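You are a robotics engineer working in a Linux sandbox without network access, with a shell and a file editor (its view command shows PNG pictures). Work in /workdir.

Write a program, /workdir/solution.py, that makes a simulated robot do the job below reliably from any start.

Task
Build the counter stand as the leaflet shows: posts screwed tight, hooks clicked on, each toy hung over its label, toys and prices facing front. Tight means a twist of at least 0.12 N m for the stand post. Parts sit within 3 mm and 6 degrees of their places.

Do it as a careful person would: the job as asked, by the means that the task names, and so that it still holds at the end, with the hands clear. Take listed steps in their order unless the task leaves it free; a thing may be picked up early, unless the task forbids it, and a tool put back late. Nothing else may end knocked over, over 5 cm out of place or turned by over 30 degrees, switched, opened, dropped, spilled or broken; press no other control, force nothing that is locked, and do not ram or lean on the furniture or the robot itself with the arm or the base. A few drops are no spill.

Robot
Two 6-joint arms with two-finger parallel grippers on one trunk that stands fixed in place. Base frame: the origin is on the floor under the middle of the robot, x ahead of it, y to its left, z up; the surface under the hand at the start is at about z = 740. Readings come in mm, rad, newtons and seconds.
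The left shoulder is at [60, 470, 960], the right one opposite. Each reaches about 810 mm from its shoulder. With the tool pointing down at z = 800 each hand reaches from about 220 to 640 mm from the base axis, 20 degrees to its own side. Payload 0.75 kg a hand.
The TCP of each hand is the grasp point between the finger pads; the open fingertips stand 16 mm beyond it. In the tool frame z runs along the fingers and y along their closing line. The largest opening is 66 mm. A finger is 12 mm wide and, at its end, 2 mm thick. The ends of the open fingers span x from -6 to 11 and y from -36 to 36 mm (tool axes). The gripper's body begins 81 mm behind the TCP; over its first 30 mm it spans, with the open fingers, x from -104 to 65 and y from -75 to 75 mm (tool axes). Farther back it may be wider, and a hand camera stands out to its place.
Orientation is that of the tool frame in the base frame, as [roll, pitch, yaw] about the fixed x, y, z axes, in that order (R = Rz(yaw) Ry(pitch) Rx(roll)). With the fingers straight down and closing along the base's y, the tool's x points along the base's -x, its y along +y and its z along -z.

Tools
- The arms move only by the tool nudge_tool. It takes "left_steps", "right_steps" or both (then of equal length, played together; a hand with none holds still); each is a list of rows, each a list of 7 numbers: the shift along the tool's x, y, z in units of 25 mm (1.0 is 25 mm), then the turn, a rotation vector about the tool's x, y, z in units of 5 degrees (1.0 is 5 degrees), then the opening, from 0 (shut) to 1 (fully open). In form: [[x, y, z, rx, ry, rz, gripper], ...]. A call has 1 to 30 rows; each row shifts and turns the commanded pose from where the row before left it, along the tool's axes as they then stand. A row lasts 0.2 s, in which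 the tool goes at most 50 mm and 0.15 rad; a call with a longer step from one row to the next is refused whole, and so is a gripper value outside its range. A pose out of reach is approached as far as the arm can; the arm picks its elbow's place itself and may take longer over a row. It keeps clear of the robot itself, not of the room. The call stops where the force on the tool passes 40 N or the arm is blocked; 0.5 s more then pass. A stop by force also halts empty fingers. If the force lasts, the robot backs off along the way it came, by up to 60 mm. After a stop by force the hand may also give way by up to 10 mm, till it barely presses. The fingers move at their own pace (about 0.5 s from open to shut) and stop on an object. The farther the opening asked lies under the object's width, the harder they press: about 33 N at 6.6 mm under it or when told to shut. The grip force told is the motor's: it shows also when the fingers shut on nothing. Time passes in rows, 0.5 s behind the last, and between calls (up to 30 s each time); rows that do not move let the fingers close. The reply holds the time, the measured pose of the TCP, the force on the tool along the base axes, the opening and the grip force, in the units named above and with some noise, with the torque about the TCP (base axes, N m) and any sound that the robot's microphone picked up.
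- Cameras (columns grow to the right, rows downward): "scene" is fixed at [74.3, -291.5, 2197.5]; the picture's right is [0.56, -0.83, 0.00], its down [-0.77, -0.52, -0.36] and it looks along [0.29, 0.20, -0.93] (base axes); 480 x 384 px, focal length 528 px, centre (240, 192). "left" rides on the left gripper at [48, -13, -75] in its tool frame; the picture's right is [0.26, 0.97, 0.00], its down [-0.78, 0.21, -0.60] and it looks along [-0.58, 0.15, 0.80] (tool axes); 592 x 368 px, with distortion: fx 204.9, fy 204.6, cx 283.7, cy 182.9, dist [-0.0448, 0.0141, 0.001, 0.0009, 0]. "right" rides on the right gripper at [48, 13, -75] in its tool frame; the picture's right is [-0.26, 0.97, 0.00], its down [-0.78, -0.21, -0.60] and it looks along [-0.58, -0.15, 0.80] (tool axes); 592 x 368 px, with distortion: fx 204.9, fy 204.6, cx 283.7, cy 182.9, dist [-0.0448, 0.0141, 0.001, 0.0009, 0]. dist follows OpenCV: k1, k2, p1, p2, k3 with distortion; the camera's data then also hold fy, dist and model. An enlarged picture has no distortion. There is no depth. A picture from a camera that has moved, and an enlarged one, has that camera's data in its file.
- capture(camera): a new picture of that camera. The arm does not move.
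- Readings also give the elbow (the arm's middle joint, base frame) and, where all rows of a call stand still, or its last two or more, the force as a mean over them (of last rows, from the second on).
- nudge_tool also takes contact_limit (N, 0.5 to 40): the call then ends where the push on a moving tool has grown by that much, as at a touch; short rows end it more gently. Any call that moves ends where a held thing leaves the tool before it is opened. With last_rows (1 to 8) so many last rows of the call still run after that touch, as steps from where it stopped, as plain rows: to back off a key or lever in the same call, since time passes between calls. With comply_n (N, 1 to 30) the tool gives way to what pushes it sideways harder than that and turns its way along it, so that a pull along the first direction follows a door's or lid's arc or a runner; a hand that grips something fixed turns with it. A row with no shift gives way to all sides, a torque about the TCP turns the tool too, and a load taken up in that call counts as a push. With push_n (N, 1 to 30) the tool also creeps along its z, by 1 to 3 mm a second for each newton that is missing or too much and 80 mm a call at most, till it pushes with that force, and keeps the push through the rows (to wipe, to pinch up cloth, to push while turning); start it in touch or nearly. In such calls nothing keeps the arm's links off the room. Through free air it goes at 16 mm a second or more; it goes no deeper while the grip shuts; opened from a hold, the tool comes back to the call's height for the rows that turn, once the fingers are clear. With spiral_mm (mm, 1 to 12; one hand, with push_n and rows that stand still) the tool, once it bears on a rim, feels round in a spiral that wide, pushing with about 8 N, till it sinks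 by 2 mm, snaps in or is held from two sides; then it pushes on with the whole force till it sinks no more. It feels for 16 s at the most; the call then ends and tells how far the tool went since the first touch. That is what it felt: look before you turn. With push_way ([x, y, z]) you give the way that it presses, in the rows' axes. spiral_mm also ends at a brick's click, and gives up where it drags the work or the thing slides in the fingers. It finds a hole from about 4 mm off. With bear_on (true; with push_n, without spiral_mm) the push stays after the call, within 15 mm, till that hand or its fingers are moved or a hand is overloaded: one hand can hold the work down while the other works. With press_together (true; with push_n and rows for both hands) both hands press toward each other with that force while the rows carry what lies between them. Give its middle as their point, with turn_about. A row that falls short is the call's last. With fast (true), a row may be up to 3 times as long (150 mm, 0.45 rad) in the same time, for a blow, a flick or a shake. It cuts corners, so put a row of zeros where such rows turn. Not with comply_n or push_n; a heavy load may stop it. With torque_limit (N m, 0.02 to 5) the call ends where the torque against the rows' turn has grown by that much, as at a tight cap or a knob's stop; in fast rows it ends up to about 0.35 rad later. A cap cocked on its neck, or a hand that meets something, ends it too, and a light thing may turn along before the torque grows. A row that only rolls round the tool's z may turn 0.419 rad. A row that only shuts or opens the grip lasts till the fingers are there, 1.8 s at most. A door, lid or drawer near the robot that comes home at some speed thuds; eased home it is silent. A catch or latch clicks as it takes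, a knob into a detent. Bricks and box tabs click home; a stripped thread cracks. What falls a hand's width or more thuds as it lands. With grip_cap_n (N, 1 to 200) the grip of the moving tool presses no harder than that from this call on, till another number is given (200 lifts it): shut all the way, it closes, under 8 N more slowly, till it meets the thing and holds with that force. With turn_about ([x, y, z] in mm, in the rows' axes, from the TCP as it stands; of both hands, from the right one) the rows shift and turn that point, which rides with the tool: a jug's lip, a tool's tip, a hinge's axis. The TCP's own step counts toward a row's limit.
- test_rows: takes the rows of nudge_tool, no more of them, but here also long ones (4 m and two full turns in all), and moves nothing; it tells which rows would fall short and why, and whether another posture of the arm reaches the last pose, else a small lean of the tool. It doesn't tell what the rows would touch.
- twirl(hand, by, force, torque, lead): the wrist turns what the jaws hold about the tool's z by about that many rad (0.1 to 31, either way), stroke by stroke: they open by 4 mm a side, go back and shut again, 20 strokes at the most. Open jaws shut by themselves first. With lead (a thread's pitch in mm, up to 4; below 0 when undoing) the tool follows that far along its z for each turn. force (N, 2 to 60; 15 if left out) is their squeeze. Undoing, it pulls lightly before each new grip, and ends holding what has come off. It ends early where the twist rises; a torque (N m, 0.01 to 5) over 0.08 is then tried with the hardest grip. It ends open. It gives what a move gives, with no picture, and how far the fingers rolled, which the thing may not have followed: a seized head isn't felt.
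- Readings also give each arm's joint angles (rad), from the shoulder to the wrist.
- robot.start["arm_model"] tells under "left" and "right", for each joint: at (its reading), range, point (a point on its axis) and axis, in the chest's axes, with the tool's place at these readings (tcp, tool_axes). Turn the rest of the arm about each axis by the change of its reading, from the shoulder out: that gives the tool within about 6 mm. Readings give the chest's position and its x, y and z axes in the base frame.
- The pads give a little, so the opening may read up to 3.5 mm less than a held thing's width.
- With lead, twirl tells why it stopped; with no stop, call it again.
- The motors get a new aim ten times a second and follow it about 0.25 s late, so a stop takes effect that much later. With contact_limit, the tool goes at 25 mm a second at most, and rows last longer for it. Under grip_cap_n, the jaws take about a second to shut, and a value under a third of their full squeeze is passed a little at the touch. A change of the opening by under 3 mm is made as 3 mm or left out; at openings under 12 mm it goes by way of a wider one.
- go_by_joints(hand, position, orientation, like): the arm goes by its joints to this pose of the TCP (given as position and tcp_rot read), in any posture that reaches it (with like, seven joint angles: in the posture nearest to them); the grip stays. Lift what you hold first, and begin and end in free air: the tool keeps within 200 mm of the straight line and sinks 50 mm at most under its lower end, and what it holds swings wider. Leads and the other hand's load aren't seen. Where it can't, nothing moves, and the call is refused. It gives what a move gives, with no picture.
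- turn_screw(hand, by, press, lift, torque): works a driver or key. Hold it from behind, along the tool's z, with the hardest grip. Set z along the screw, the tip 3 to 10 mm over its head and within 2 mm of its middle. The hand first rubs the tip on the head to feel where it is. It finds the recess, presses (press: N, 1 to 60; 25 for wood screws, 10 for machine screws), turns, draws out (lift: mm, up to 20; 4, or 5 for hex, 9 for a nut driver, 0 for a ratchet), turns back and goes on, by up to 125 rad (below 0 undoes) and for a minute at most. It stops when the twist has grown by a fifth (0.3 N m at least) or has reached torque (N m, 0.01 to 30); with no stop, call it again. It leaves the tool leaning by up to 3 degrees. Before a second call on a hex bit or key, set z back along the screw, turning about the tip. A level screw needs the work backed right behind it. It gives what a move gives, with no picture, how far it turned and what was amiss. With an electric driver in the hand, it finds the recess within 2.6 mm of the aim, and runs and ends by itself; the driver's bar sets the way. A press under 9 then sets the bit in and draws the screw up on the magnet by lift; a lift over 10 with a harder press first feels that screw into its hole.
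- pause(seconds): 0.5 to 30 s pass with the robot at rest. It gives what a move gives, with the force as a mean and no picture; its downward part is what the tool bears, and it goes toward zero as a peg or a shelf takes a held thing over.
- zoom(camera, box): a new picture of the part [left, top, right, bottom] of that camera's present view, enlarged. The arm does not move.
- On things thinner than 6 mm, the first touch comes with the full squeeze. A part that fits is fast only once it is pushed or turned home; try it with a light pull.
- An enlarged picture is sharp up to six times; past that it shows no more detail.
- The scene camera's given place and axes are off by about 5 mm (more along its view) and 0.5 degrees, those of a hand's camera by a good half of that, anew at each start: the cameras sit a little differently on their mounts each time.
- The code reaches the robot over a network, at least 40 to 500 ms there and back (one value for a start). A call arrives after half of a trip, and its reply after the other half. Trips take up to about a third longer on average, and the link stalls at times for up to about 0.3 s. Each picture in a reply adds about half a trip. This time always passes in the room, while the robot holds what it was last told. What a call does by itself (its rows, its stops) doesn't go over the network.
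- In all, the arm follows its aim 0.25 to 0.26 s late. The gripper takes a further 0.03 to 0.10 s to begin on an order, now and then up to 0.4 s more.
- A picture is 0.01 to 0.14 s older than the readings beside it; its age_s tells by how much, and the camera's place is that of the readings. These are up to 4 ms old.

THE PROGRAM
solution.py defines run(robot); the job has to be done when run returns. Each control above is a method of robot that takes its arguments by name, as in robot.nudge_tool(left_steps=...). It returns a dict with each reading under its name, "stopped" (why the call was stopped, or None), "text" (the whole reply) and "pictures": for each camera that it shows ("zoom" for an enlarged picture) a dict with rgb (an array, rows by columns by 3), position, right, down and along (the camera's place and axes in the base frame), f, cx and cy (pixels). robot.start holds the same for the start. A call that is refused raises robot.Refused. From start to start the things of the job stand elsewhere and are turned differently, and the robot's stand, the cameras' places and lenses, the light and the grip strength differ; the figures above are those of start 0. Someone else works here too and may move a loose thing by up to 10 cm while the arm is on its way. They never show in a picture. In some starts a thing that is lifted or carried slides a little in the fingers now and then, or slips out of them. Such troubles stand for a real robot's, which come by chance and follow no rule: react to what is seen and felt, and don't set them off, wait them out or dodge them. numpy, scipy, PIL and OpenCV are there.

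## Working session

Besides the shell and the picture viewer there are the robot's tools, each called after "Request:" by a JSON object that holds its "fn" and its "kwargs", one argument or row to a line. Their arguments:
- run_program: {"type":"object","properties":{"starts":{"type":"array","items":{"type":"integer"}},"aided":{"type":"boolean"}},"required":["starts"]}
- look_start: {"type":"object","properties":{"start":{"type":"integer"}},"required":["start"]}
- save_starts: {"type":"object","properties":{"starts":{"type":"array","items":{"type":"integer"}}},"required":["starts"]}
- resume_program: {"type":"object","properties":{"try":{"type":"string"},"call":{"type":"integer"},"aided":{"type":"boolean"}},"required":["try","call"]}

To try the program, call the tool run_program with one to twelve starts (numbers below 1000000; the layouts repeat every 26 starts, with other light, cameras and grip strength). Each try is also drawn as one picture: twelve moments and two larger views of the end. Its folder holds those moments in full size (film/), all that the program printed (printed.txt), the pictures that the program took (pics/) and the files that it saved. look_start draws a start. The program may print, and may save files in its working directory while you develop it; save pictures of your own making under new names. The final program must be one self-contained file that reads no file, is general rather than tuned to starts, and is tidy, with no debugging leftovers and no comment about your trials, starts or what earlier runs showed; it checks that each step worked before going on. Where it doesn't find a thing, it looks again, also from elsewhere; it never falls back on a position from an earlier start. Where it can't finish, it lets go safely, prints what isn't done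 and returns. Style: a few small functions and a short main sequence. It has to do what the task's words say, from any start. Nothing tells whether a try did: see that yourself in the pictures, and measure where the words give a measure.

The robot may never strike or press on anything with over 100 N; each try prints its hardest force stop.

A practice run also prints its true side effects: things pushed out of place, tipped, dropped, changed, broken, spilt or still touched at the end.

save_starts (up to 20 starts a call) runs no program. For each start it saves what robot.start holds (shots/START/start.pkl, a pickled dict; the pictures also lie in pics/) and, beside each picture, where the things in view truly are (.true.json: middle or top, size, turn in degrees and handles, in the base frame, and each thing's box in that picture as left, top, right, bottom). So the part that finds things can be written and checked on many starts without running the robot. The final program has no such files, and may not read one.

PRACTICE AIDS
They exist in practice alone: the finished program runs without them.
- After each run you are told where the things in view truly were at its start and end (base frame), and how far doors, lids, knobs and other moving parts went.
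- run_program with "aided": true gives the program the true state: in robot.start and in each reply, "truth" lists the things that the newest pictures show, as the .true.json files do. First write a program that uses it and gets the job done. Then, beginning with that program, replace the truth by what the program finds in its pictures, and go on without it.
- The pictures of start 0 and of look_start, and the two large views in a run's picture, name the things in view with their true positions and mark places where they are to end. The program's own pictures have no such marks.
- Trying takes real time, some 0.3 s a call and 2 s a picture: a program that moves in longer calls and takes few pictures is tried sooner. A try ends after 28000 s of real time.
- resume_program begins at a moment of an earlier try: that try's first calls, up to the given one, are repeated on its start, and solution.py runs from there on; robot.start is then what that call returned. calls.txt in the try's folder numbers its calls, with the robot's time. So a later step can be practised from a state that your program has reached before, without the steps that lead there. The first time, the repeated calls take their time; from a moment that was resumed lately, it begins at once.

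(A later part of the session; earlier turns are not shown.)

Request:
{"fn": "run_program", "kwargs": {
  "starts": [0,1,2,3,4,6,7,8,10,11,12,25]
}}

```text
start 0: the program ran to its end; ended at 382 s after 158 calls; force stops 0; side effects: none; picture: runs/030_start0/film.png
truly, at the start (base frame, mm): stand base middle [593.0, 144.0, 752.0], turned -90.0 degrees; hook bar middle [435.0, 34.0, 765.0], turned -102.0 degrees; yellow toy card middle [371.0, 299.0, 755.0], turned 34.0 degrees; blue toy card middle [445.0, 556.0, 751.0], turned -176.0 degrees; green toy card middle [764.0, 490.0, 751.0], turned 148.0 degrees; pink toy card middle [390.0, 428.0, 757.0], turned 88.0 degrees; price ticket holder middle [372.0, -354.0, 753.0], turned 169.0 degrees; price ticket holder middle [331.0, -237.0, 753.0], turned -173.0 degrees; price ticket holder middle [416.0, -282.0, 753.0], turned 46.0 degrees; price ticket holder middle [381.0, -197.0, 753.0], turned 174.0 degrees; header sign middle [292.0, 53.0, 770.0], turned -91.0 degrees; stand post middle [585.0, 463.0, 864.0], turned -90.0 degrees; stand post middle [585.0, 387.0, 864.0], turned -90.0 degrees; display hook middle [547.0, -106.0, 750.0], turned -152.0 degrees; display hook middle [573.0, -206.0, 782.0], turned -88.0 degrees; display hook middle [575.0, -252.0, 782.0], turned -88.0 degrees
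truly, at the end (base frame, mm): stand base middle [593.0, 144.0, 752.0], turned -90.0 degrees; hook bar middle [435.0, 34.0, 765.0], turned -102.0 degrees; yellow toy card middle [371.0, 299.0, 755.0], turned 34.0 degrees; blue toy card middle [445.0, 556.0, 751.0], turned -176.0 degrees; green toy card middle [764.0, 490.0, 751.0], turned 148.0 degrees; pink toy card middle [390.0, 428.0, 757.0], turned 88.0 degrees; price ticket holder middle [372.0, -354.0, 753.0], turned 169.0 degrees; price ticket holder middle [331.0, -237.0, 753.0], turned -173.0 degrees; price ticket holder middle [416.0, -282.0, 753.0], turned 46.0 degrees; price ticket holder middle [381.0, -197.0, 753.0], turned 174.0 degrees; header sign middle [292.0, 53.0, 770.0], turned -91.0 degrees; stand post middle [585.0, 463.0, 864.0], turned -90.0 degrees; stand post middle [585.0, 387.0, 864.0], turned -90.0 degrees; display hook middle [547.0, -106.0, 750.0], turned -152.0 degrees; display hook middle [573.0, -206.0, 782.0], turned -88.0 degrees; display hook middle [575.0, -252.0, 782.0], turned -88.0 degrees

start 1: the program ran to its end; ended at 347 s after 145 calls; force stops 0; side effects: none; picture: runs/030_start1/film.png
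truly, at the start (base frame, mm): stand base middle [542.0, 37.0, 752.0], turned -80.0 degrees; hook bar middle [412.0, 102.0, 765.0], turned -91.0 degrees; yellow toy card middle [520.0, 385.0, 755.0], turned -119.0 degrees; blue toy card middle [464.0, 498.0, 758.0], turned 43.0 degrees; green toy card middle [575.0, 271.0, 751.0], turned -83.0 degrees; pink toy card middle [326.0, 353.0, 751.0], turned 88.0 degrees; price ticket holder middle [627.0, -431.0, 753.0], turned -99.0 degrees; price ticket holder middle [507.0, -310.0, 753.0], turned 109.0 degrees; price ticket holder middle [432.0, -379.0, 753.0], turned 175.0 degrees; price ticket holder middle [414.0, -224.0, 753.0], turned -153.0 degrees; header sign middle [355.0, -18.0, 770.0], turned -90.0 degrees; stand post middle [686.0, 418.0, 864.0], turned -84.0 degrees; stand post middle [694.0, 342.0, 864.0], turned -84.0 degrees; display hook middle [606.0, -216.0, 782.0], turned -90.0 degrees; display hook middle [606.0, -262.0, 782.0], turned -90.0 degrees; display hook middle [606.0, -308.0, 782.0], turned -90.0 degrees
truly, at the end (base frame, mm): stand base middle [542.0, 37.0, 752.0], turned -80.0 degrees; hook bar middle [412.0, 102.0, 765.0], turned -91.0 degrees; yellow toy card middle [520.0, 385.0, 755.0], turned -119.0 degrees; blue toy card middle [464.0, 498.0, 758.0], turned 43.0 degrees; green toy card middle [575.0, 271.0, 751.0], turned -83.0 degrees; pink toy card middle [326.0, 353.0, 751.0], turned 88.0 degrees; price ticket holder middle [627.0, -431.0, 753.0], turned -99.0 degrees; price ticket holder middle [507.0, -310.0, 753.0], turned 109.0 degrees; price ticket holder middle [432.0, -379.0, 753.0], turned 175.0 degrees; price ticket holder middle [414.0, -224.0, 753.0],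 turned -153.0 degrees; header sign middle [355.0, -18.0, 770.0], turned -90.0 degrees; stand post middle [686.0, 418.0, 864.0], turned -84.0 degrees; stand post middle [694.0, 342.0, 864.0], turned -84.0 degrees; display hook middle [606.0, -216.0, 782.0], turned -90.0 degrees; display hook middle [606.0, -262.0, 782.0], turned -90.0 degrees; display hook middle [606.0, -308.0, 782.0], turned -90.0 degrees

start 2: the program ran to its end; ended at 362 s after 145 calls; force stops 0; side effects: none; picture: runs/030_start2/film.png
truly, at the start (base frame, mm): stand base middle [506.0, 27.0, 752.0], turned -100.0 degrees; hook bar middle [647.0, -58.0, 765.0], turned 90.0 degrees; yellow toy card middle [500.0, 290.0, 751.0], turned 120.0 degrees; blue toy card middle [706.0, 357.0, 751.0], turned -124.0 degrees; green toy card middle [668.0, 438.0, 751.0], turned -154.0 degrees; pink toy card middle [292.0, 450.0, 751.0], turned 145.0 degrees; price ticket holder middle [553.0, -407.0, 753.0], turned 2.0 degrees; price ticket holder middle [339.0, -171.0, 753.0], turned -11.0 degrees; price ticket holder middle [409.0, -341.0, 753.0], turned -115.0 degrees; price ticket holder middle [465.0, -315.0, 753.0], turned 90.0 degrees; header sign middle [335.0, 98.0, 770.0], turned 78.0 degrees; stand post middle [536.0, 447.0, 864.0], turned -106.0 degrees; stand post middle [515.0, 374.0, 864.0], turned -106.0 degrees; display hook middle [536.0, -225.0, 769.0], turned -89.0 degrees; display hook middle [556.0, -262.0, 782.0], turned -90.0 degrees; display hook middle [556.0, -308.0, 782.0], turned -90.0 degrees
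truly, at the end (base frame, mm): stand base middle [506.0, 27.0, 752.0], turned -100.0 degrees; hook bar middle [647.0, -58.0, 765.0], turned 90.0 degrees; yellow toy card middle [500.0, 290.0, 751.0], turned 120.0 degrees; blue toy card middle [706.0, 357.0, 751.0], turned -124.0 degrees; green toy card middle [668.0, 438.0, 751.0], turned -154.0 degrees; pink toy card middle [292.0, 450.0, 751.0], turned 145.0 degrees; price ticket holder middle [553.0, -407.0, 753.0], turned 2.0 degrees; price ticket holder middle [339.0, -171.0, 753.0], turned -11.0 degrees; price ticket holder middle [409.0, -341.0, 753.0], turned -115.0 degrees; price ticket holder middle [465.0, -315.0, 753.0], turned 90.0 degrees; header sign middle [335.0, 98.0, 770.0], turned 78.0 degrees; stand post middle [536.0, 447.0, 864.0], turned -106.0 degrees; stand post middle [515.0, 374.0, 864.0], turned -106.0 degrees; display hook middle [536.0, -225.0, 769.0], turned -89.0 degrees; display hook middle [556.0, -262.0, 782.0], turned -90.0 degrees; display hook middle [556.0, -308.0, 782.0], turned -90.0 degrees

start 3: the program ran to its end; ended at 373 s after 151 calls; force stops 0; side effects: none; picture: runs/030_start3/film.png
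truly, at the start (base frame, mm): stand base middle [465.0, 136.0, 752.0], turned -91.0 degrees; hook bar middle [359.0, 88.0, 765.0], turned -90.0 degrees; yellow toy card middle [256.0, 591.0, 751.0], turned 138.0 degrees; blue toy card middle [416.0, 537.0, 751.0], turned 5.0 degrees; green toy card middle [716.0, 150.0, 751.0], turned 2.0 degrees; pink toy card middle [681.0, 249.0, 752.0], turned 34.0 degrees; price ticket holder middle [335.0, -316.0, 753.0], turned -76.0 degrees; price ticket holder middle [458.0, -401.0, 753.0], turned -1.0 degrees; price ticket holder middle [277.0, -339.0, 753.0], turned 132.0 degrees; price ticket holder middle [492.0, -108.0, 753.0], turned -97.0 degrees; header sign middle [302.0, -56.0, 770.0], turned 93.0 degrees; stand post middle [570.0, 479.0, 864.0], turned -101.0 degrees; stand post middle [555.0, 405.0, 864.0], turned -101.0 degrees; display hook middle [502.0, -177.0, 782.0], turned -90.0 degrees; display hook middle [503.0, -223.0, 782.0], turned -90.0 degrees; display hook middle [503.0, -269.0, 782.0], turned -90.0 degrees
truly, at the end (base frame, mm): stand base middle [465.0, 136.0, 752.0], turned -91.0 degrees; hook bar middle [359.0, 88.0, 765.0], turned -90.0 degrees; yellow toy card middle [256.0, 591.0, 751.0], turned 138.0 degrees; blue toy card middle [416.0, 537.0, 751.0], turned 5.0 degrees; green toy card middle [716.0, 150.0, 751.0], turned 2.0 degrees; pink toy card middle [681.0, 249.0, 752.0], turned 34.0 degrees; price ticket holder middle [335.0, -316.0, 753.0], turned -76.0 degrees; price ticket holder middle [458.0, -401.0, 753.0], turned -1.0 degrees; price ticket holder middle [277.0, -339.0, 753.0], turned 132.0 degrees; price ticket holder middle [492.0, -108.0, 753.0], turned -97.0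 degrees; header sign middle [302.0, -56.0, 770.0], turned 93.0 degrees; stand post middle [570.0, 479.0, 864.0], turned -101.0 degrees; stand post middle [555.0, 405.0, 864.0], turned -101.0 degrees; display hook middle [502.0, -177.0, 782.0], turned -90.0 degrees; display hook middle [503.0, -223.0, 782.0], turned -90.0 degrees; display hook middle [503.0, -269.0, 782.0], turned -90.0 degrees

start 4: the program ran to its end; ended at 531 s after 215 calls; force stops 0; side effects: none; picture: runs/030_start4/film.png
truly, at the start (base frame, mm): stand base middle [490.0, -7.0, 752.0], turned -100.0 degrees; hook bar middle [326.0, -54.0, 765.0], turned -90.0 degrees; yellow toy card middle [559.0, 502.0, 751.0], turned 169.0 degrees; blue toy card middle [444.0, 488.0, 751.0], turned 174.0 degrees; green toy card middle [700.0, 289.0, 751.0], turned -99.0 degrees; pink toy card middle [309.0, 528.0, 751.0], turned 42.0 degrees; price ticket holder middle [224.0, 23.0, 753.0], turned 97.0 degrees; price ticket holder middle [315.0, -485.0, 753.0], turned -156.0 degrees; price ticket holder middle [347.0, -405.0, 753.0], turned 25.0 degrees; price ticket holder middle [285.0, -290.0, 753.0], turned -158.0 degrees; header sign middle [276.0, -28.0, 770.0], turned -89.0 degrees; stand post middle [498.0, 325.0, 864.0], turned -73.0 degrees; stand post middle [520.0, 253.0, 864.0], turned -73.0 degrees; display hook middle [497.0, -318.0, 782.0], turned -76.0 degrees; display hook middle [509.0, -362.0, 782.0], turned -76.0 degrees; display hook middle [520.0, -407.0, 782.0], turned -76.0 degrees
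truly, at the end (base frame, mm): stand base middle [490.0, -7.0, 752.0], turned -100.0 degrees; hook bar middle [326.0, -54.0, 765.0], turned -90.0 degrees; yellow toy card middle [559.0, 502.0, 751.0], turned 169.0 degrees; blue toy card middle [444.0, 488.0, 751.0], turned 174.0 degrees; green toy card middle [700.0, 289.0, 751.0], turned -99.0 degrees; pink toy card middle [309.0, 528.0, 751.0], turned 42.0 degrees; price ticket holder middle [224.0, 23.0, 753.0], turned 97.0 degrees; price ticket holder middle [315.0, -485.0, 753.0], turned -156.0 degrees; price ticket holder middle [347.0, -405.0, 753.0], turned 25.0 degrees; price ticket holder middle [285.0, -290.0, 753.0], turned -158.0 degrees; header sign middle [276.0, -28.0, 770.0], turned -89.0 degrees; stand post middle [498.0, 325.0, 864.0], turned -73.0 degrees; stand post middle [520.0, 253.0, 864.0], turned -73.0 degrees; display hook middle [497.0, -318.0, 782.0], turned -76.0 degrees; display hook middle [509.0, -362.0, 782.0], turned -76.0 degrees; display hook middle [520.0, -407.0, 782.0], turned -76.0 degrees

start 6: the program ran to its end; ended at 425 s after 171 calls; force stops 0; side effects: none; picture: runs/030_start6/film.png
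truly, at the start (base frame, mm): stand base middle [525.0, 50.0, 752.0], turned -90.0 degrees; hook bar middle [413.0, 42.0, 765.0], turned -91.0 degrees; yellow toy card middle [478.0, 576.0, 751.0], turned -65.0 degrees; blue toy card middle [713.0, 204.0, 751.0], turned -3.0 degrees; green toy card middle [303.0, 307.0, 754.0], turned -58.0 degrees; pink toy card middle [503.0, 432.0, 751.0], turned -144.0 degrees; price ticket holder middle [458.0, -408.0, 753.0], turned 38.0 degrees; price ticket holder middle [329.0, -414.0, 753.0], turned 89.0 degrees; price ticket holder middle [333.0, -194.0, 753.0], turned 16.0 degrees; price ticket holder middle [335.0, -113.0, 753.0], turned -117.0 degrees; header sign middle [278.0, 42.0, 770.0], turned 92.0 degrees; stand post middle [621.0, 397.0, 864.0], turned -93.0 degrees; stand post middle [618.0, 321.0, 864.0], turned -93.0 degrees; display hook middle [655.0, -156.0, 762.0], turned -125.0 degrees; display hook middle [609.0, -233.0, 782.0], turned -118.0 degrees; display hook middle [588.0, -274.0, 782.0], turned -118.0 degrees
truly, at the end (base frame, mm): stand base middle [525.0, 50.0, 752.0], turned -90.0 degrees; hook bar middle [413.0, 42.0, 765.0], turned -91.0 degrees; yellow toy card middle [478.0, 576.0, 751.0], turned -65.0 degrees; blue toy card middle [713.0, 204.0, 751.0], turned -3.0 degrees; green toy card middle [303.0, 307.0, 754.0], turned -58.0 degrees; pink toy card middle [503.0, 432.0, 751.0], turned -144.0 degrees; price ticket holder middle [458.0, -408.0, 753.0], turned 38.0 degrees; price ticket holder middle [329.0, -414.0, 753.0], turned 89.0 degrees; price ticket holder middle [333.0, -194.0, 753.0], turned 16.0 degrees; price ticket holder middle [335.0, -113.0, 753.0], turned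 -117.0 degrees; header sign middle [278.0, 42.0, 770.0], turned 92.0 degrees; stand post middle [621.0, 397.0, 864.0], turned -93.0 degrees; stand post middle [618.0, 321.0, 864.0], turned -93.0 degrees; display hook middle [655.0, -156.0, 762.0], turned -125.0 degrees; display hook middle [609.0, -233.0, 782.0], turned -118.0 degrees; display hook middle [588.0, -274.0, 782.0], turned -118.0 degrees

start 7: the program ran to its end; ended at 446 s after 155 calls; force stops 0; side effects: none; picture: runs/030_start7/film.png
truly, at the start (base frame, mm): stand base middle [475.0, 60.0, 752.0], turned -90.0 degrees; hook bar middle [371.0, -46.0, 765.0], turned 88.0 degrees; yellow toy card middle [687.0, 131.0, 751.0], turned -165.0 degrees; blue toy card middle [642.0, 87.0, 752.0], turned 106.0 degrees; green toy card middle [454.0, 361.0, 751.0], turned 93.0 degrees; pink toy card middle [664.0, 363.0, 751.0], turned 135.0 degrees; price ticket holder middle [332.0, -284.0, 753.0], turned -108.0 degrees; price ticket holder middle [423.0, -469.0, 753.0], turned -61.0 degrees; price ticket holder middle [592.0, -273.0, 753.0], turned 85.0 degrees; price ticket holder middle [376.0, -323.0, 753.0], turned 92.0 degrees; header sign middle [265.0, 25.0, 770.0], turned -86.0 degrees; stand post middle [535.0, 413.0, 864.0], turned -90.0 degrees; stand post middle [535.0, 337.0, 864.0], turned -90.0 degrees; display hook middle [469.0, -243.0, 782.0], turned -76.0 degrees; display hook middle [480.0, -288.0, 782.0], turned -76.0 degrees; display hook middle [491.0, -333.0, 782.0], turned -76.0 degrees
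truly, at the end (base frame, mm): stand base middle [475.0, 60.0, 752.0], turned -90.0 degrees; hook bar middle [371.0, -46.0, 765.0], turned 88.0 degrees; yellow toy card middle [687.0, 131.0, 751.0], turned -165.0 degrees; blue toy card middle [642.0, 87.0, 752.0], turned 106.0 degrees; green toy card middle [454.0, 361.0, 751.0], turned 93.0 degrees; pink toy card middle [664.0, 363.0, 751.0], turned 135.0 degrees; price ticket holder middle [332.0, -284.0, 753.0], turned -108.0 degrees; price ticket holder middle [423.0, -469.0, 753.0], turned -61.0 degrees; price ticket holder middle [592.0, -273.0, 753.0], turned 85.0 degrees; price ticket holder middle [376.0, -323.0, 753.0], turned 92.0 degrees; header sign middle [265.0, 25.0, 770.0], turned -86.0 degrees; stand post middle [535.0, 413.0, 864.0], turned -90.0 degrees; stand post middle [535.0, 337.0, 864.0], turned -90.0 degrees; display hook middle [469.0, -243.0, 782.0], turned -76.0 degrees; display hook middle [480.0, -288.0, 782.0], turned -76.0 degrees; display hook middle [491.0, -333.0, 782.0], turned -76.0 degrees

start 8: the program ran to its end; ended at 334 s after 143 calls; force stops 0; side effects: none; picture: runs/030_start8/film.png
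truly, at the start (base frame, mm): stand base middle [546.0, 38.0, 752.0], turned -96.0 degrees; hook bar middle [421.0, 69.0, 765.0], turned -93.0 degrees; yellow toy card middle [407.0, 473.0, 800.0], turned 45.0 degrees; blue toy card middle [754.0, 346.0, 751.0], turned -171.0 degrees; green toy card middle [627.0, 489.0, 751.0], turned 169.0 degrees; pink toy card middle [275.0, 181.0, 751.0], turned -175.0 degrees; price ticket holder middle [352.0, -197.0, 753.0], turned 176.0 degrees; price ticket holder middle [436.0, -184.0, 753.0], turned -95.0 degrees; price ticket holder middle [423.0, -321.0, 753.0], turned 43.0 degrees; price ticket holder middle [368.0, -441.0, 753.0], turned -164.0 degrees; header sign middle [351.0, 64.0, 770.0], turned -87.0 degrees; stand post middle [608.0, 358.0, 864.0], turned -87.0 degrees; stand post middle [613.0, 282.0, 864.0], turned -87.0 degrees; display hook middle [576.0, -204.0, 782.0], turned -90.0 degrees; display hook middle [576.0, -250.0, 782.0], turned -90.0 degrees; display hook middle [576.0, -296.0, 782.0], turned -90.0 degrees
truly, at the end (base frame, mm): stand base middle [546.0, 38.0, 752.0], turned -96.0 degrees; hook bar middle [421.0, 69.0, 765.0], turned -93.0 degrees; yellow toy card middle [407.0, 473.0, 800.0], turned 45.0 degrees; blue toy card middle [754.0, 346.0, 751.0], turned -171.0 degrees; green toy card middle [627.0, 489.0, 751.0], turned 169.0 degrees; pink toy card middle [275.0, 181.0, 751.0], turned -175.0 degrees; price ticket holder middle [352.0, -197.0, 753.0], turned 176.0 degrees; price ticket holder middle [436.0, -184.0, 753.0], turned -95.0 degrees; price ticket holder middle [423.0, -321.0, 753.0], turned 43.0 degrees; price ticket holder middle [368.0, -441.0, 753.0],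 turned -164.0 degrees; header sign middle [351.0, 64.0, 770.0], turned -87.0 degrees; stand post middle [608.0, 358.0, 864.0], turned -87.0 degrees; stand post middle [613.0, 282.0, 864.0], turned -87.0 degrees; display hook middle [576.0, -204.0, 782.0], turned -90.0 degrees; display hook middle [576.0, -250.0, 782.0], turned -90.0 degrees; display hook middle [576.0, -296.0, 782.0], turned -90.0 degrees

start 10: the program ran to its end; ended at 364 s after 147 calls; force stops 0; side effects: none; picture: runs/030_start10/film.png
truly, at the start (base frame, mm): stand base middle [516.0, 35.0, 752.0], turned -87.0 degrees; hook bar middle [410.0, 50.0, 765.0], turned -90.0 degrees; yellow toy card middle [556.0, 314.0, 751.0], turned -174.0 degrees; blue toy card middle [327.0, 393.0, 757.0], turned 48.0 degrees; green toy card middle [309.0, 219.0, 751.0], turned -74.0 degrees; pink toy card middle [510.0, 476.0, 751.0], turned -171.0 degrees; price ticket holder middle [404.0, -424.0, 753.0], turned -71.0 degrees; price ticket holder middle [485.0, -242.0, 753.0], turned -83.0 degrees; price ticket holder middle [664.0, -141.0, 753.0], turned -124.0 degrees; price ticket holder middle [387.0, -202.0, 753.0], turned -3.0 degrees; header sign middle [308.0, -14.0, 770.0], turned -84.0 degrees; stand post middle [653.0, 439.0, 864.0], turned -79.0 degrees; stand post middle [668.0, 364.0, 864.0], turned -79.0 degrees; display hook middle [556.0, -216.0, 782.0], turned -90.0 degrees; display hook middle [556.0, -262.0, 782.0], turned -90.0 degrees; display hook middle [556.0, -308.0, 782.0], turned -90.0 degrees
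truly, at the end (base frame, mm): stand base middle [516.0, 35.0, 752.0], turned -87.0 degrees; hook bar middle [410.0, 50.0, 765.0], turned -90.0 degrees; yellow toy card middle [556.0, 314.0, 751.0], turned -174.0 degrees; blue toy card middle [327.0, 393.0, 757.0], turned 48.0 degrees; green toy card middle [309.0, 219.0, 751.0], turned -74.0 degrees; pink toy card middle [510.0, 476.0, 751.0], turned -171.0 degrees; price ticket holder middle [404.0, -424.0, 753.0], turned -71.0 degrees; price ticket holder middle [485.0, -242.0, 753.0], turned -83.0 degrees; price ticket holder middle [664.0, -141.0, 753.0], turned -124.0 degrees; price ticket holder middle [387.0, -202.0, 753.0], turned -3.0 degrees; header sign middle [308.0, -14.0, 770.0], turned -84.0 degrees; stand post middle [653.0, 439.0, 864.0], turned -79.0 degrees; stand post middle [668.0, 364.0, 864.0], turned -79.0 degrees; display hook middle [556.0, -216.0, 782.0], turned -90.0 degrees; display hook middle [556.0, -262.0, 782.0], turned -90.0 degrees; display hook middle [556.0, -308.0, 782.0], turned -90.0 degrees

start 11: the program ran to its end; ended at 367 s after 147 calls; force stops 0; side effects: none; picture: runs/030_start11/film.png
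truly, at the start (base frame, mm): stand base middle [475.0, 100.0, 752.0], turned -90.0 degrees; hook bar middle [366.0, 72.0, 765.0], turned 90.0 degrees; yellow toy card middle [648.0, 200.0, 751.0], turned -7.0 degrees; blue toy card middle [435.0, 450.0, 751.0], turned -55.0 degrees; green toy card middle [486.0, 575.0, 751.0], turned -154.0 degrees; pink toy card middle [267.0, 567.0, 751.0], turned -63.0 degrees; price ticket holder middle [399.0, -429.0, 753.0], turned 118.0 degrees; price ticket holder middle [264.0, -131.0, 753.0], turned -86.0 degrees; price ticket holder middle [413.0, -337.0, 753.0], turned -2.0 degrees; price ticket holder middle [416.0, -231.0, 753.0], turned -166.0 degrees; header sign middle [304.0, 126.0, 770.0], turned -91.0 degrees; stand post middle [602.0, 472.0, 864.0], turned -111.0 degrees; stand post middle [574.0, 401.0, 864.0], turned -111.0 degrees; display hook middle [592.0, -154.0, 782.0], turned -96.0 degrees; display hook middle [587.0, -200.0, 782.0], turned -96.0 degrees; display hook middle [582.0, -246.0, 782.0], turned -96.0 degrees
truly, at the end (base frame, mm): stand base middle [475.0, 100.0, 752.0], turned -90.0 degrees; hook bar middle [366.0, 72.0, 765.0], turned 90.0 degrees; yellow toy card middle [648.0, 200.0, 751.0], turned -7.0 degrees; blue toy card middle [435.0, 450.0, 751.0], turned -55.0 degrees; green toy card middle [486.0, 575.0, 751.0], turned -154.0 degrees; pink toy card middle [267.0, 567.0, 751.0], turned -63.0 degrees; price ticket holder middle [399.0, -429.0, 753.0], turned 118.0 degrees; price ticket holder middle [264.0, -131.0, 753.0], turned -86.0 degrees; price ticket holder middle [413.0, -337.0, 753.0], turned -2.0 degrees; price ticket holder middle [416.0, -231.0, 753.0],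 turned -166.0 degrees; header sign middle [304.0, 126.0, 770.0], turned -91.0 degrees; stand post middle [602.0, 472.0, 864.0], turned -111.0 degrees; stand post middle [574.0, 401.0, 864.0], turned -111.0 degrees; display hook middle [592.0, -154.0, 782.0], turned -96.0 degrees; display hook middle [587.0, -200.0, 782.0], turned -96.0 degrees; display hook middle [582.0, -246.0, 782.0], turned -96.0 degrees

start 12: the program ran to its end; ended at 386 s after 155 calls; force stops 0; side effects: none; picture: runs/030_start12/film.png
truly, at the start (base frame, mm): stand base middle [541.0, 55.0, 752.0], turned -19.0 degrees; hook bar middle [288.0, 44.0, 765.0], turned 95.0 degrees; yellow toy card middle [536.0, 269.0, 751.0], turned -9.0 degrees; blue toy card middle [431.0, 329.0, 751.0], turned 119.0 degrees; green toy card middle [242.0, 515.0, 754.0], turned -169.0 degrees; pink toy card middle [329.0, 441.0, 751.0], turned -85.0 degrees; price ticket holder middle [446.0, -157.0, 753.0], turned -70.0 degrees; price ticket holder middle [366.0, -119.0, 753.0], turned -35.0 degrees; price ticket holder middle [328.0, -224.0, 753.0], turned 105.0 degrees; price ticket holder middle [243.0, -215.0, 753.0], turned 82.0 degrees; header sign middle [218.0, 100.0, 770.0], turned -90.0 degrees; stand post middle [480.0, 446.0, 864.0], turned -82.0 degrees; stand post middle [491.0, 371.0, 864.0], turned -82.0 degrees; display hook middle [473.0, -230.0, 782.0], turned -88.0 degrees; display hook middle [475.0, -276.0, 782.0], turned -88.0 degrees; display hook middle [477.0, -322.0, 782.0], turned -88.0 degrees
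truly, at the end (base frame, mm): stand base middle [541.0, 55.0, 752.0], turned -19.0 degrees; hook bar middle [288.0, 44.0, 765.0], turned 95.0 degrees; yellow toy card middle [536.0, 269.0, 751.0], turned -9.0 degrees; blue toy card middle [431.0, 329.0, 751.0], turned 119.0 degrees; green toy card middle [242.0, 515.0, 754.0], turned -169.0 degrees; pink toy card middle [329.0, 441.0, 751.0], turned -85.0 degrees; price ticket holder middle [446.0, -157.0, 753.0], turned -70.0 degrees; price ticket holder middle [366.0, -119.0, 753.0], turned -35.0 degrees; price ticket holder middle [328.0, -224.0, 753.0], turned 105.0 degrees; price ticket holder middle [243.0, -215.0, 753.0], turned 82.0 degrees; header sign middle [218.0, 100.0, 770.0], turned -90.0 degrees; stand post middle [480.0, 446.0, 864.0], turned -82.0 degrees; stand post middle [491.0, 371.0, 864.0], turned -82.0 degrees; display hook middle [473.0, -230.0, 782.0], turned -88.0 degrees; display hook middle [475.0, -276.0, 782.0], turned -88.0 degrees; display hook middle [477.0, -322.0, 782.0], turned -88.0 degrees

start 25: the program ran to its end; ended at 965 s after 319 calls; force stops 0; side effects: none; picture: runs/030_start25/film.png
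truly, at the start (base frame, mm): stand base middle [491.0, 70.0, 752.0], turned -88.0 degrees; hook bar middle [349.0, 101.0, 765.0], turned -90.0 degrees; yellow toy card middle [372.0, 595.0, 751.0], turned 137.0 degrees; blue toy card middle [473.0, 433.0, 751.0], turned -5.0 degrees; green toy card middle [446.0, 352.0, 751.0], turned 9.0 degrees; pink toy card middle [259.0, 435.0, 756.0], turned -165.0 degrees; price ticket holder middle [285.0, -331.0, 753.0], turned 135.0 degrees; price ticket holder middle [291.0, -177.0, 753.0], turned -86.0 degrees; price ticket holder middle [235.0, -210.0, 753.0], turned 131.0 degrees; price ticket holder middle [355.0, -197.0, 753.0], turned -29.0 degrees; header sign middle [263.0, 80.0, 770.0], turned -81.0 degrees; stand post middle [604.0, 391.0, 864.0], turned -107.0 degrees; stand post middle [583.0, 318.0, 864.0], turned -107.0 degrees; display hook middle [506.0, -166.0, 782.0], turned -90.0 degrees; display hook middle [506.0, -212.0, 782.0], turned -90.0 degrees; display hook middle [506.0, -258.0, 782.0], turned -90.0 degrees
truly, at the end (base frame, mm): stand base middle [491.0, 70.0, 752.0], turned -88.0 degrees; hook bar middle [349.0, 101.0, 765.0], turned -90.0 degrees; yellow toy card middle [372.0, 595.0, 751.0], turned 137.0 degrees; blue toy card middle [473.0, 433.0, 751.0], turned -5.0 degrees; green toy card middle [446.0, 352.0, 751.0], turned 9.0 degrees; pink toy card middle [259.0, 435.0, 756.0], turned -165.0 degrees; price ticket holder middle [285.0, -331.0, 753.0], turned 135.0 degrees; price ticket holder middle [291.0, -177.0, 753.0], turned -86.0 degrees; price ticket holder middle [355.0, -197.0, 753.0], turned -29.0 degrees; header sign middle [263.0, 80.0, 770.0], turned -81.0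 degrees; stand post middle [604.0, 391.0, 864.0], turned -107.0 degrees; stand post middle [583.0, 318.0, 864.0], turned -107.0 degrees; display hook middle [506.0, -166.0, 782.0], turned -90.0 degrees; display hook middle [506.0, -212.0, 782.0], turned -90.0 degrees; display hook middle [506.0, -258.0, 782.0], turned -90.0 degrees; display hook middle [504.0, -371.0, 762.0], turned -88.0 degrees
```

```bash
cd /workdir; for d in runs/030_*; do echo $d; ./lg ${d#runs/}/../${d#runs/} 'BADBODY|MISSING' 150 2>/dev/null | head -0; grep -E 'BADBODY|MISSING' $d/log.txt | sed -E 's/ +/ /g'; done
```

```text
runs/030_start0
[158 382s c49] BADBODY display hook [547.0, -106.0, 750.0] hook [-2. 1. -2.] tilt 90 0 dyaw 8
[158 382s c49] MISSING []
runs/030_start1
[145 347s c51] MISSING []
runs/030_start10
[147 363s c45] MISSING []
runs/030_start11
[147 366s c47] MISSING []
runs/030_start12
[155 386s c49] MISSING []
runs/030_start2
[145 361s c62] MISSING []
runs/030_start25
[319 964s c224] BADBODY price ticket holder [235.0, -210.0, 753.0] price holder [53. 33. -1.] tilt 0 0 dyaw -37
[319 964s c224] MISSING ['leaflet']
runs/030_start3
[151 373s c50] MISSING []
runs/030_start4
[215 531s c74] BADBODY price ticket holder [224.0, 23.0, 753.0] header [ 52. -49. 18.] tilt 0 0 dyaw -6
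[215 531s c74] MISSING []
runs/030_start6
[171 425s c50] MISSING []
runs/030_start7
[155 445s c52] MISSING []
runs/030_start8
[143 333s c54] MISSING []
```

```bash
cd /workdir && wc -l src/* && cat build.py
```

```text
   32 src/00_head.py
   62 src/10_geometry.py
  152 src/20_shapes.py
   94 src/30_belief.py
  184 src/40_vision.py
   53 src/45_print.py
  322 src/50_arm.py
  113 src/60_world.py
  203 src/65_survey.py
  139 src/70_kinds.py
  237 src/80_handling.py
  151 src/85_fastening.py
  109 src/90_main.py
 1851 total
import glob,sys
parts=[open(f).read().rstrip('\n') for f in sorted(glob.glob('/workdir/src/*.py'))]
code='\n\n\n'.join(parts)+'\n'
open('/workdir/dev/sol.py','w').write(code)
extra=''.join('\n\n'+open('/workdir/dev/'+f+'.py').read() for f in sys.argv[1:])
open('/workdir/solution.py','w').write(code+extra)
```

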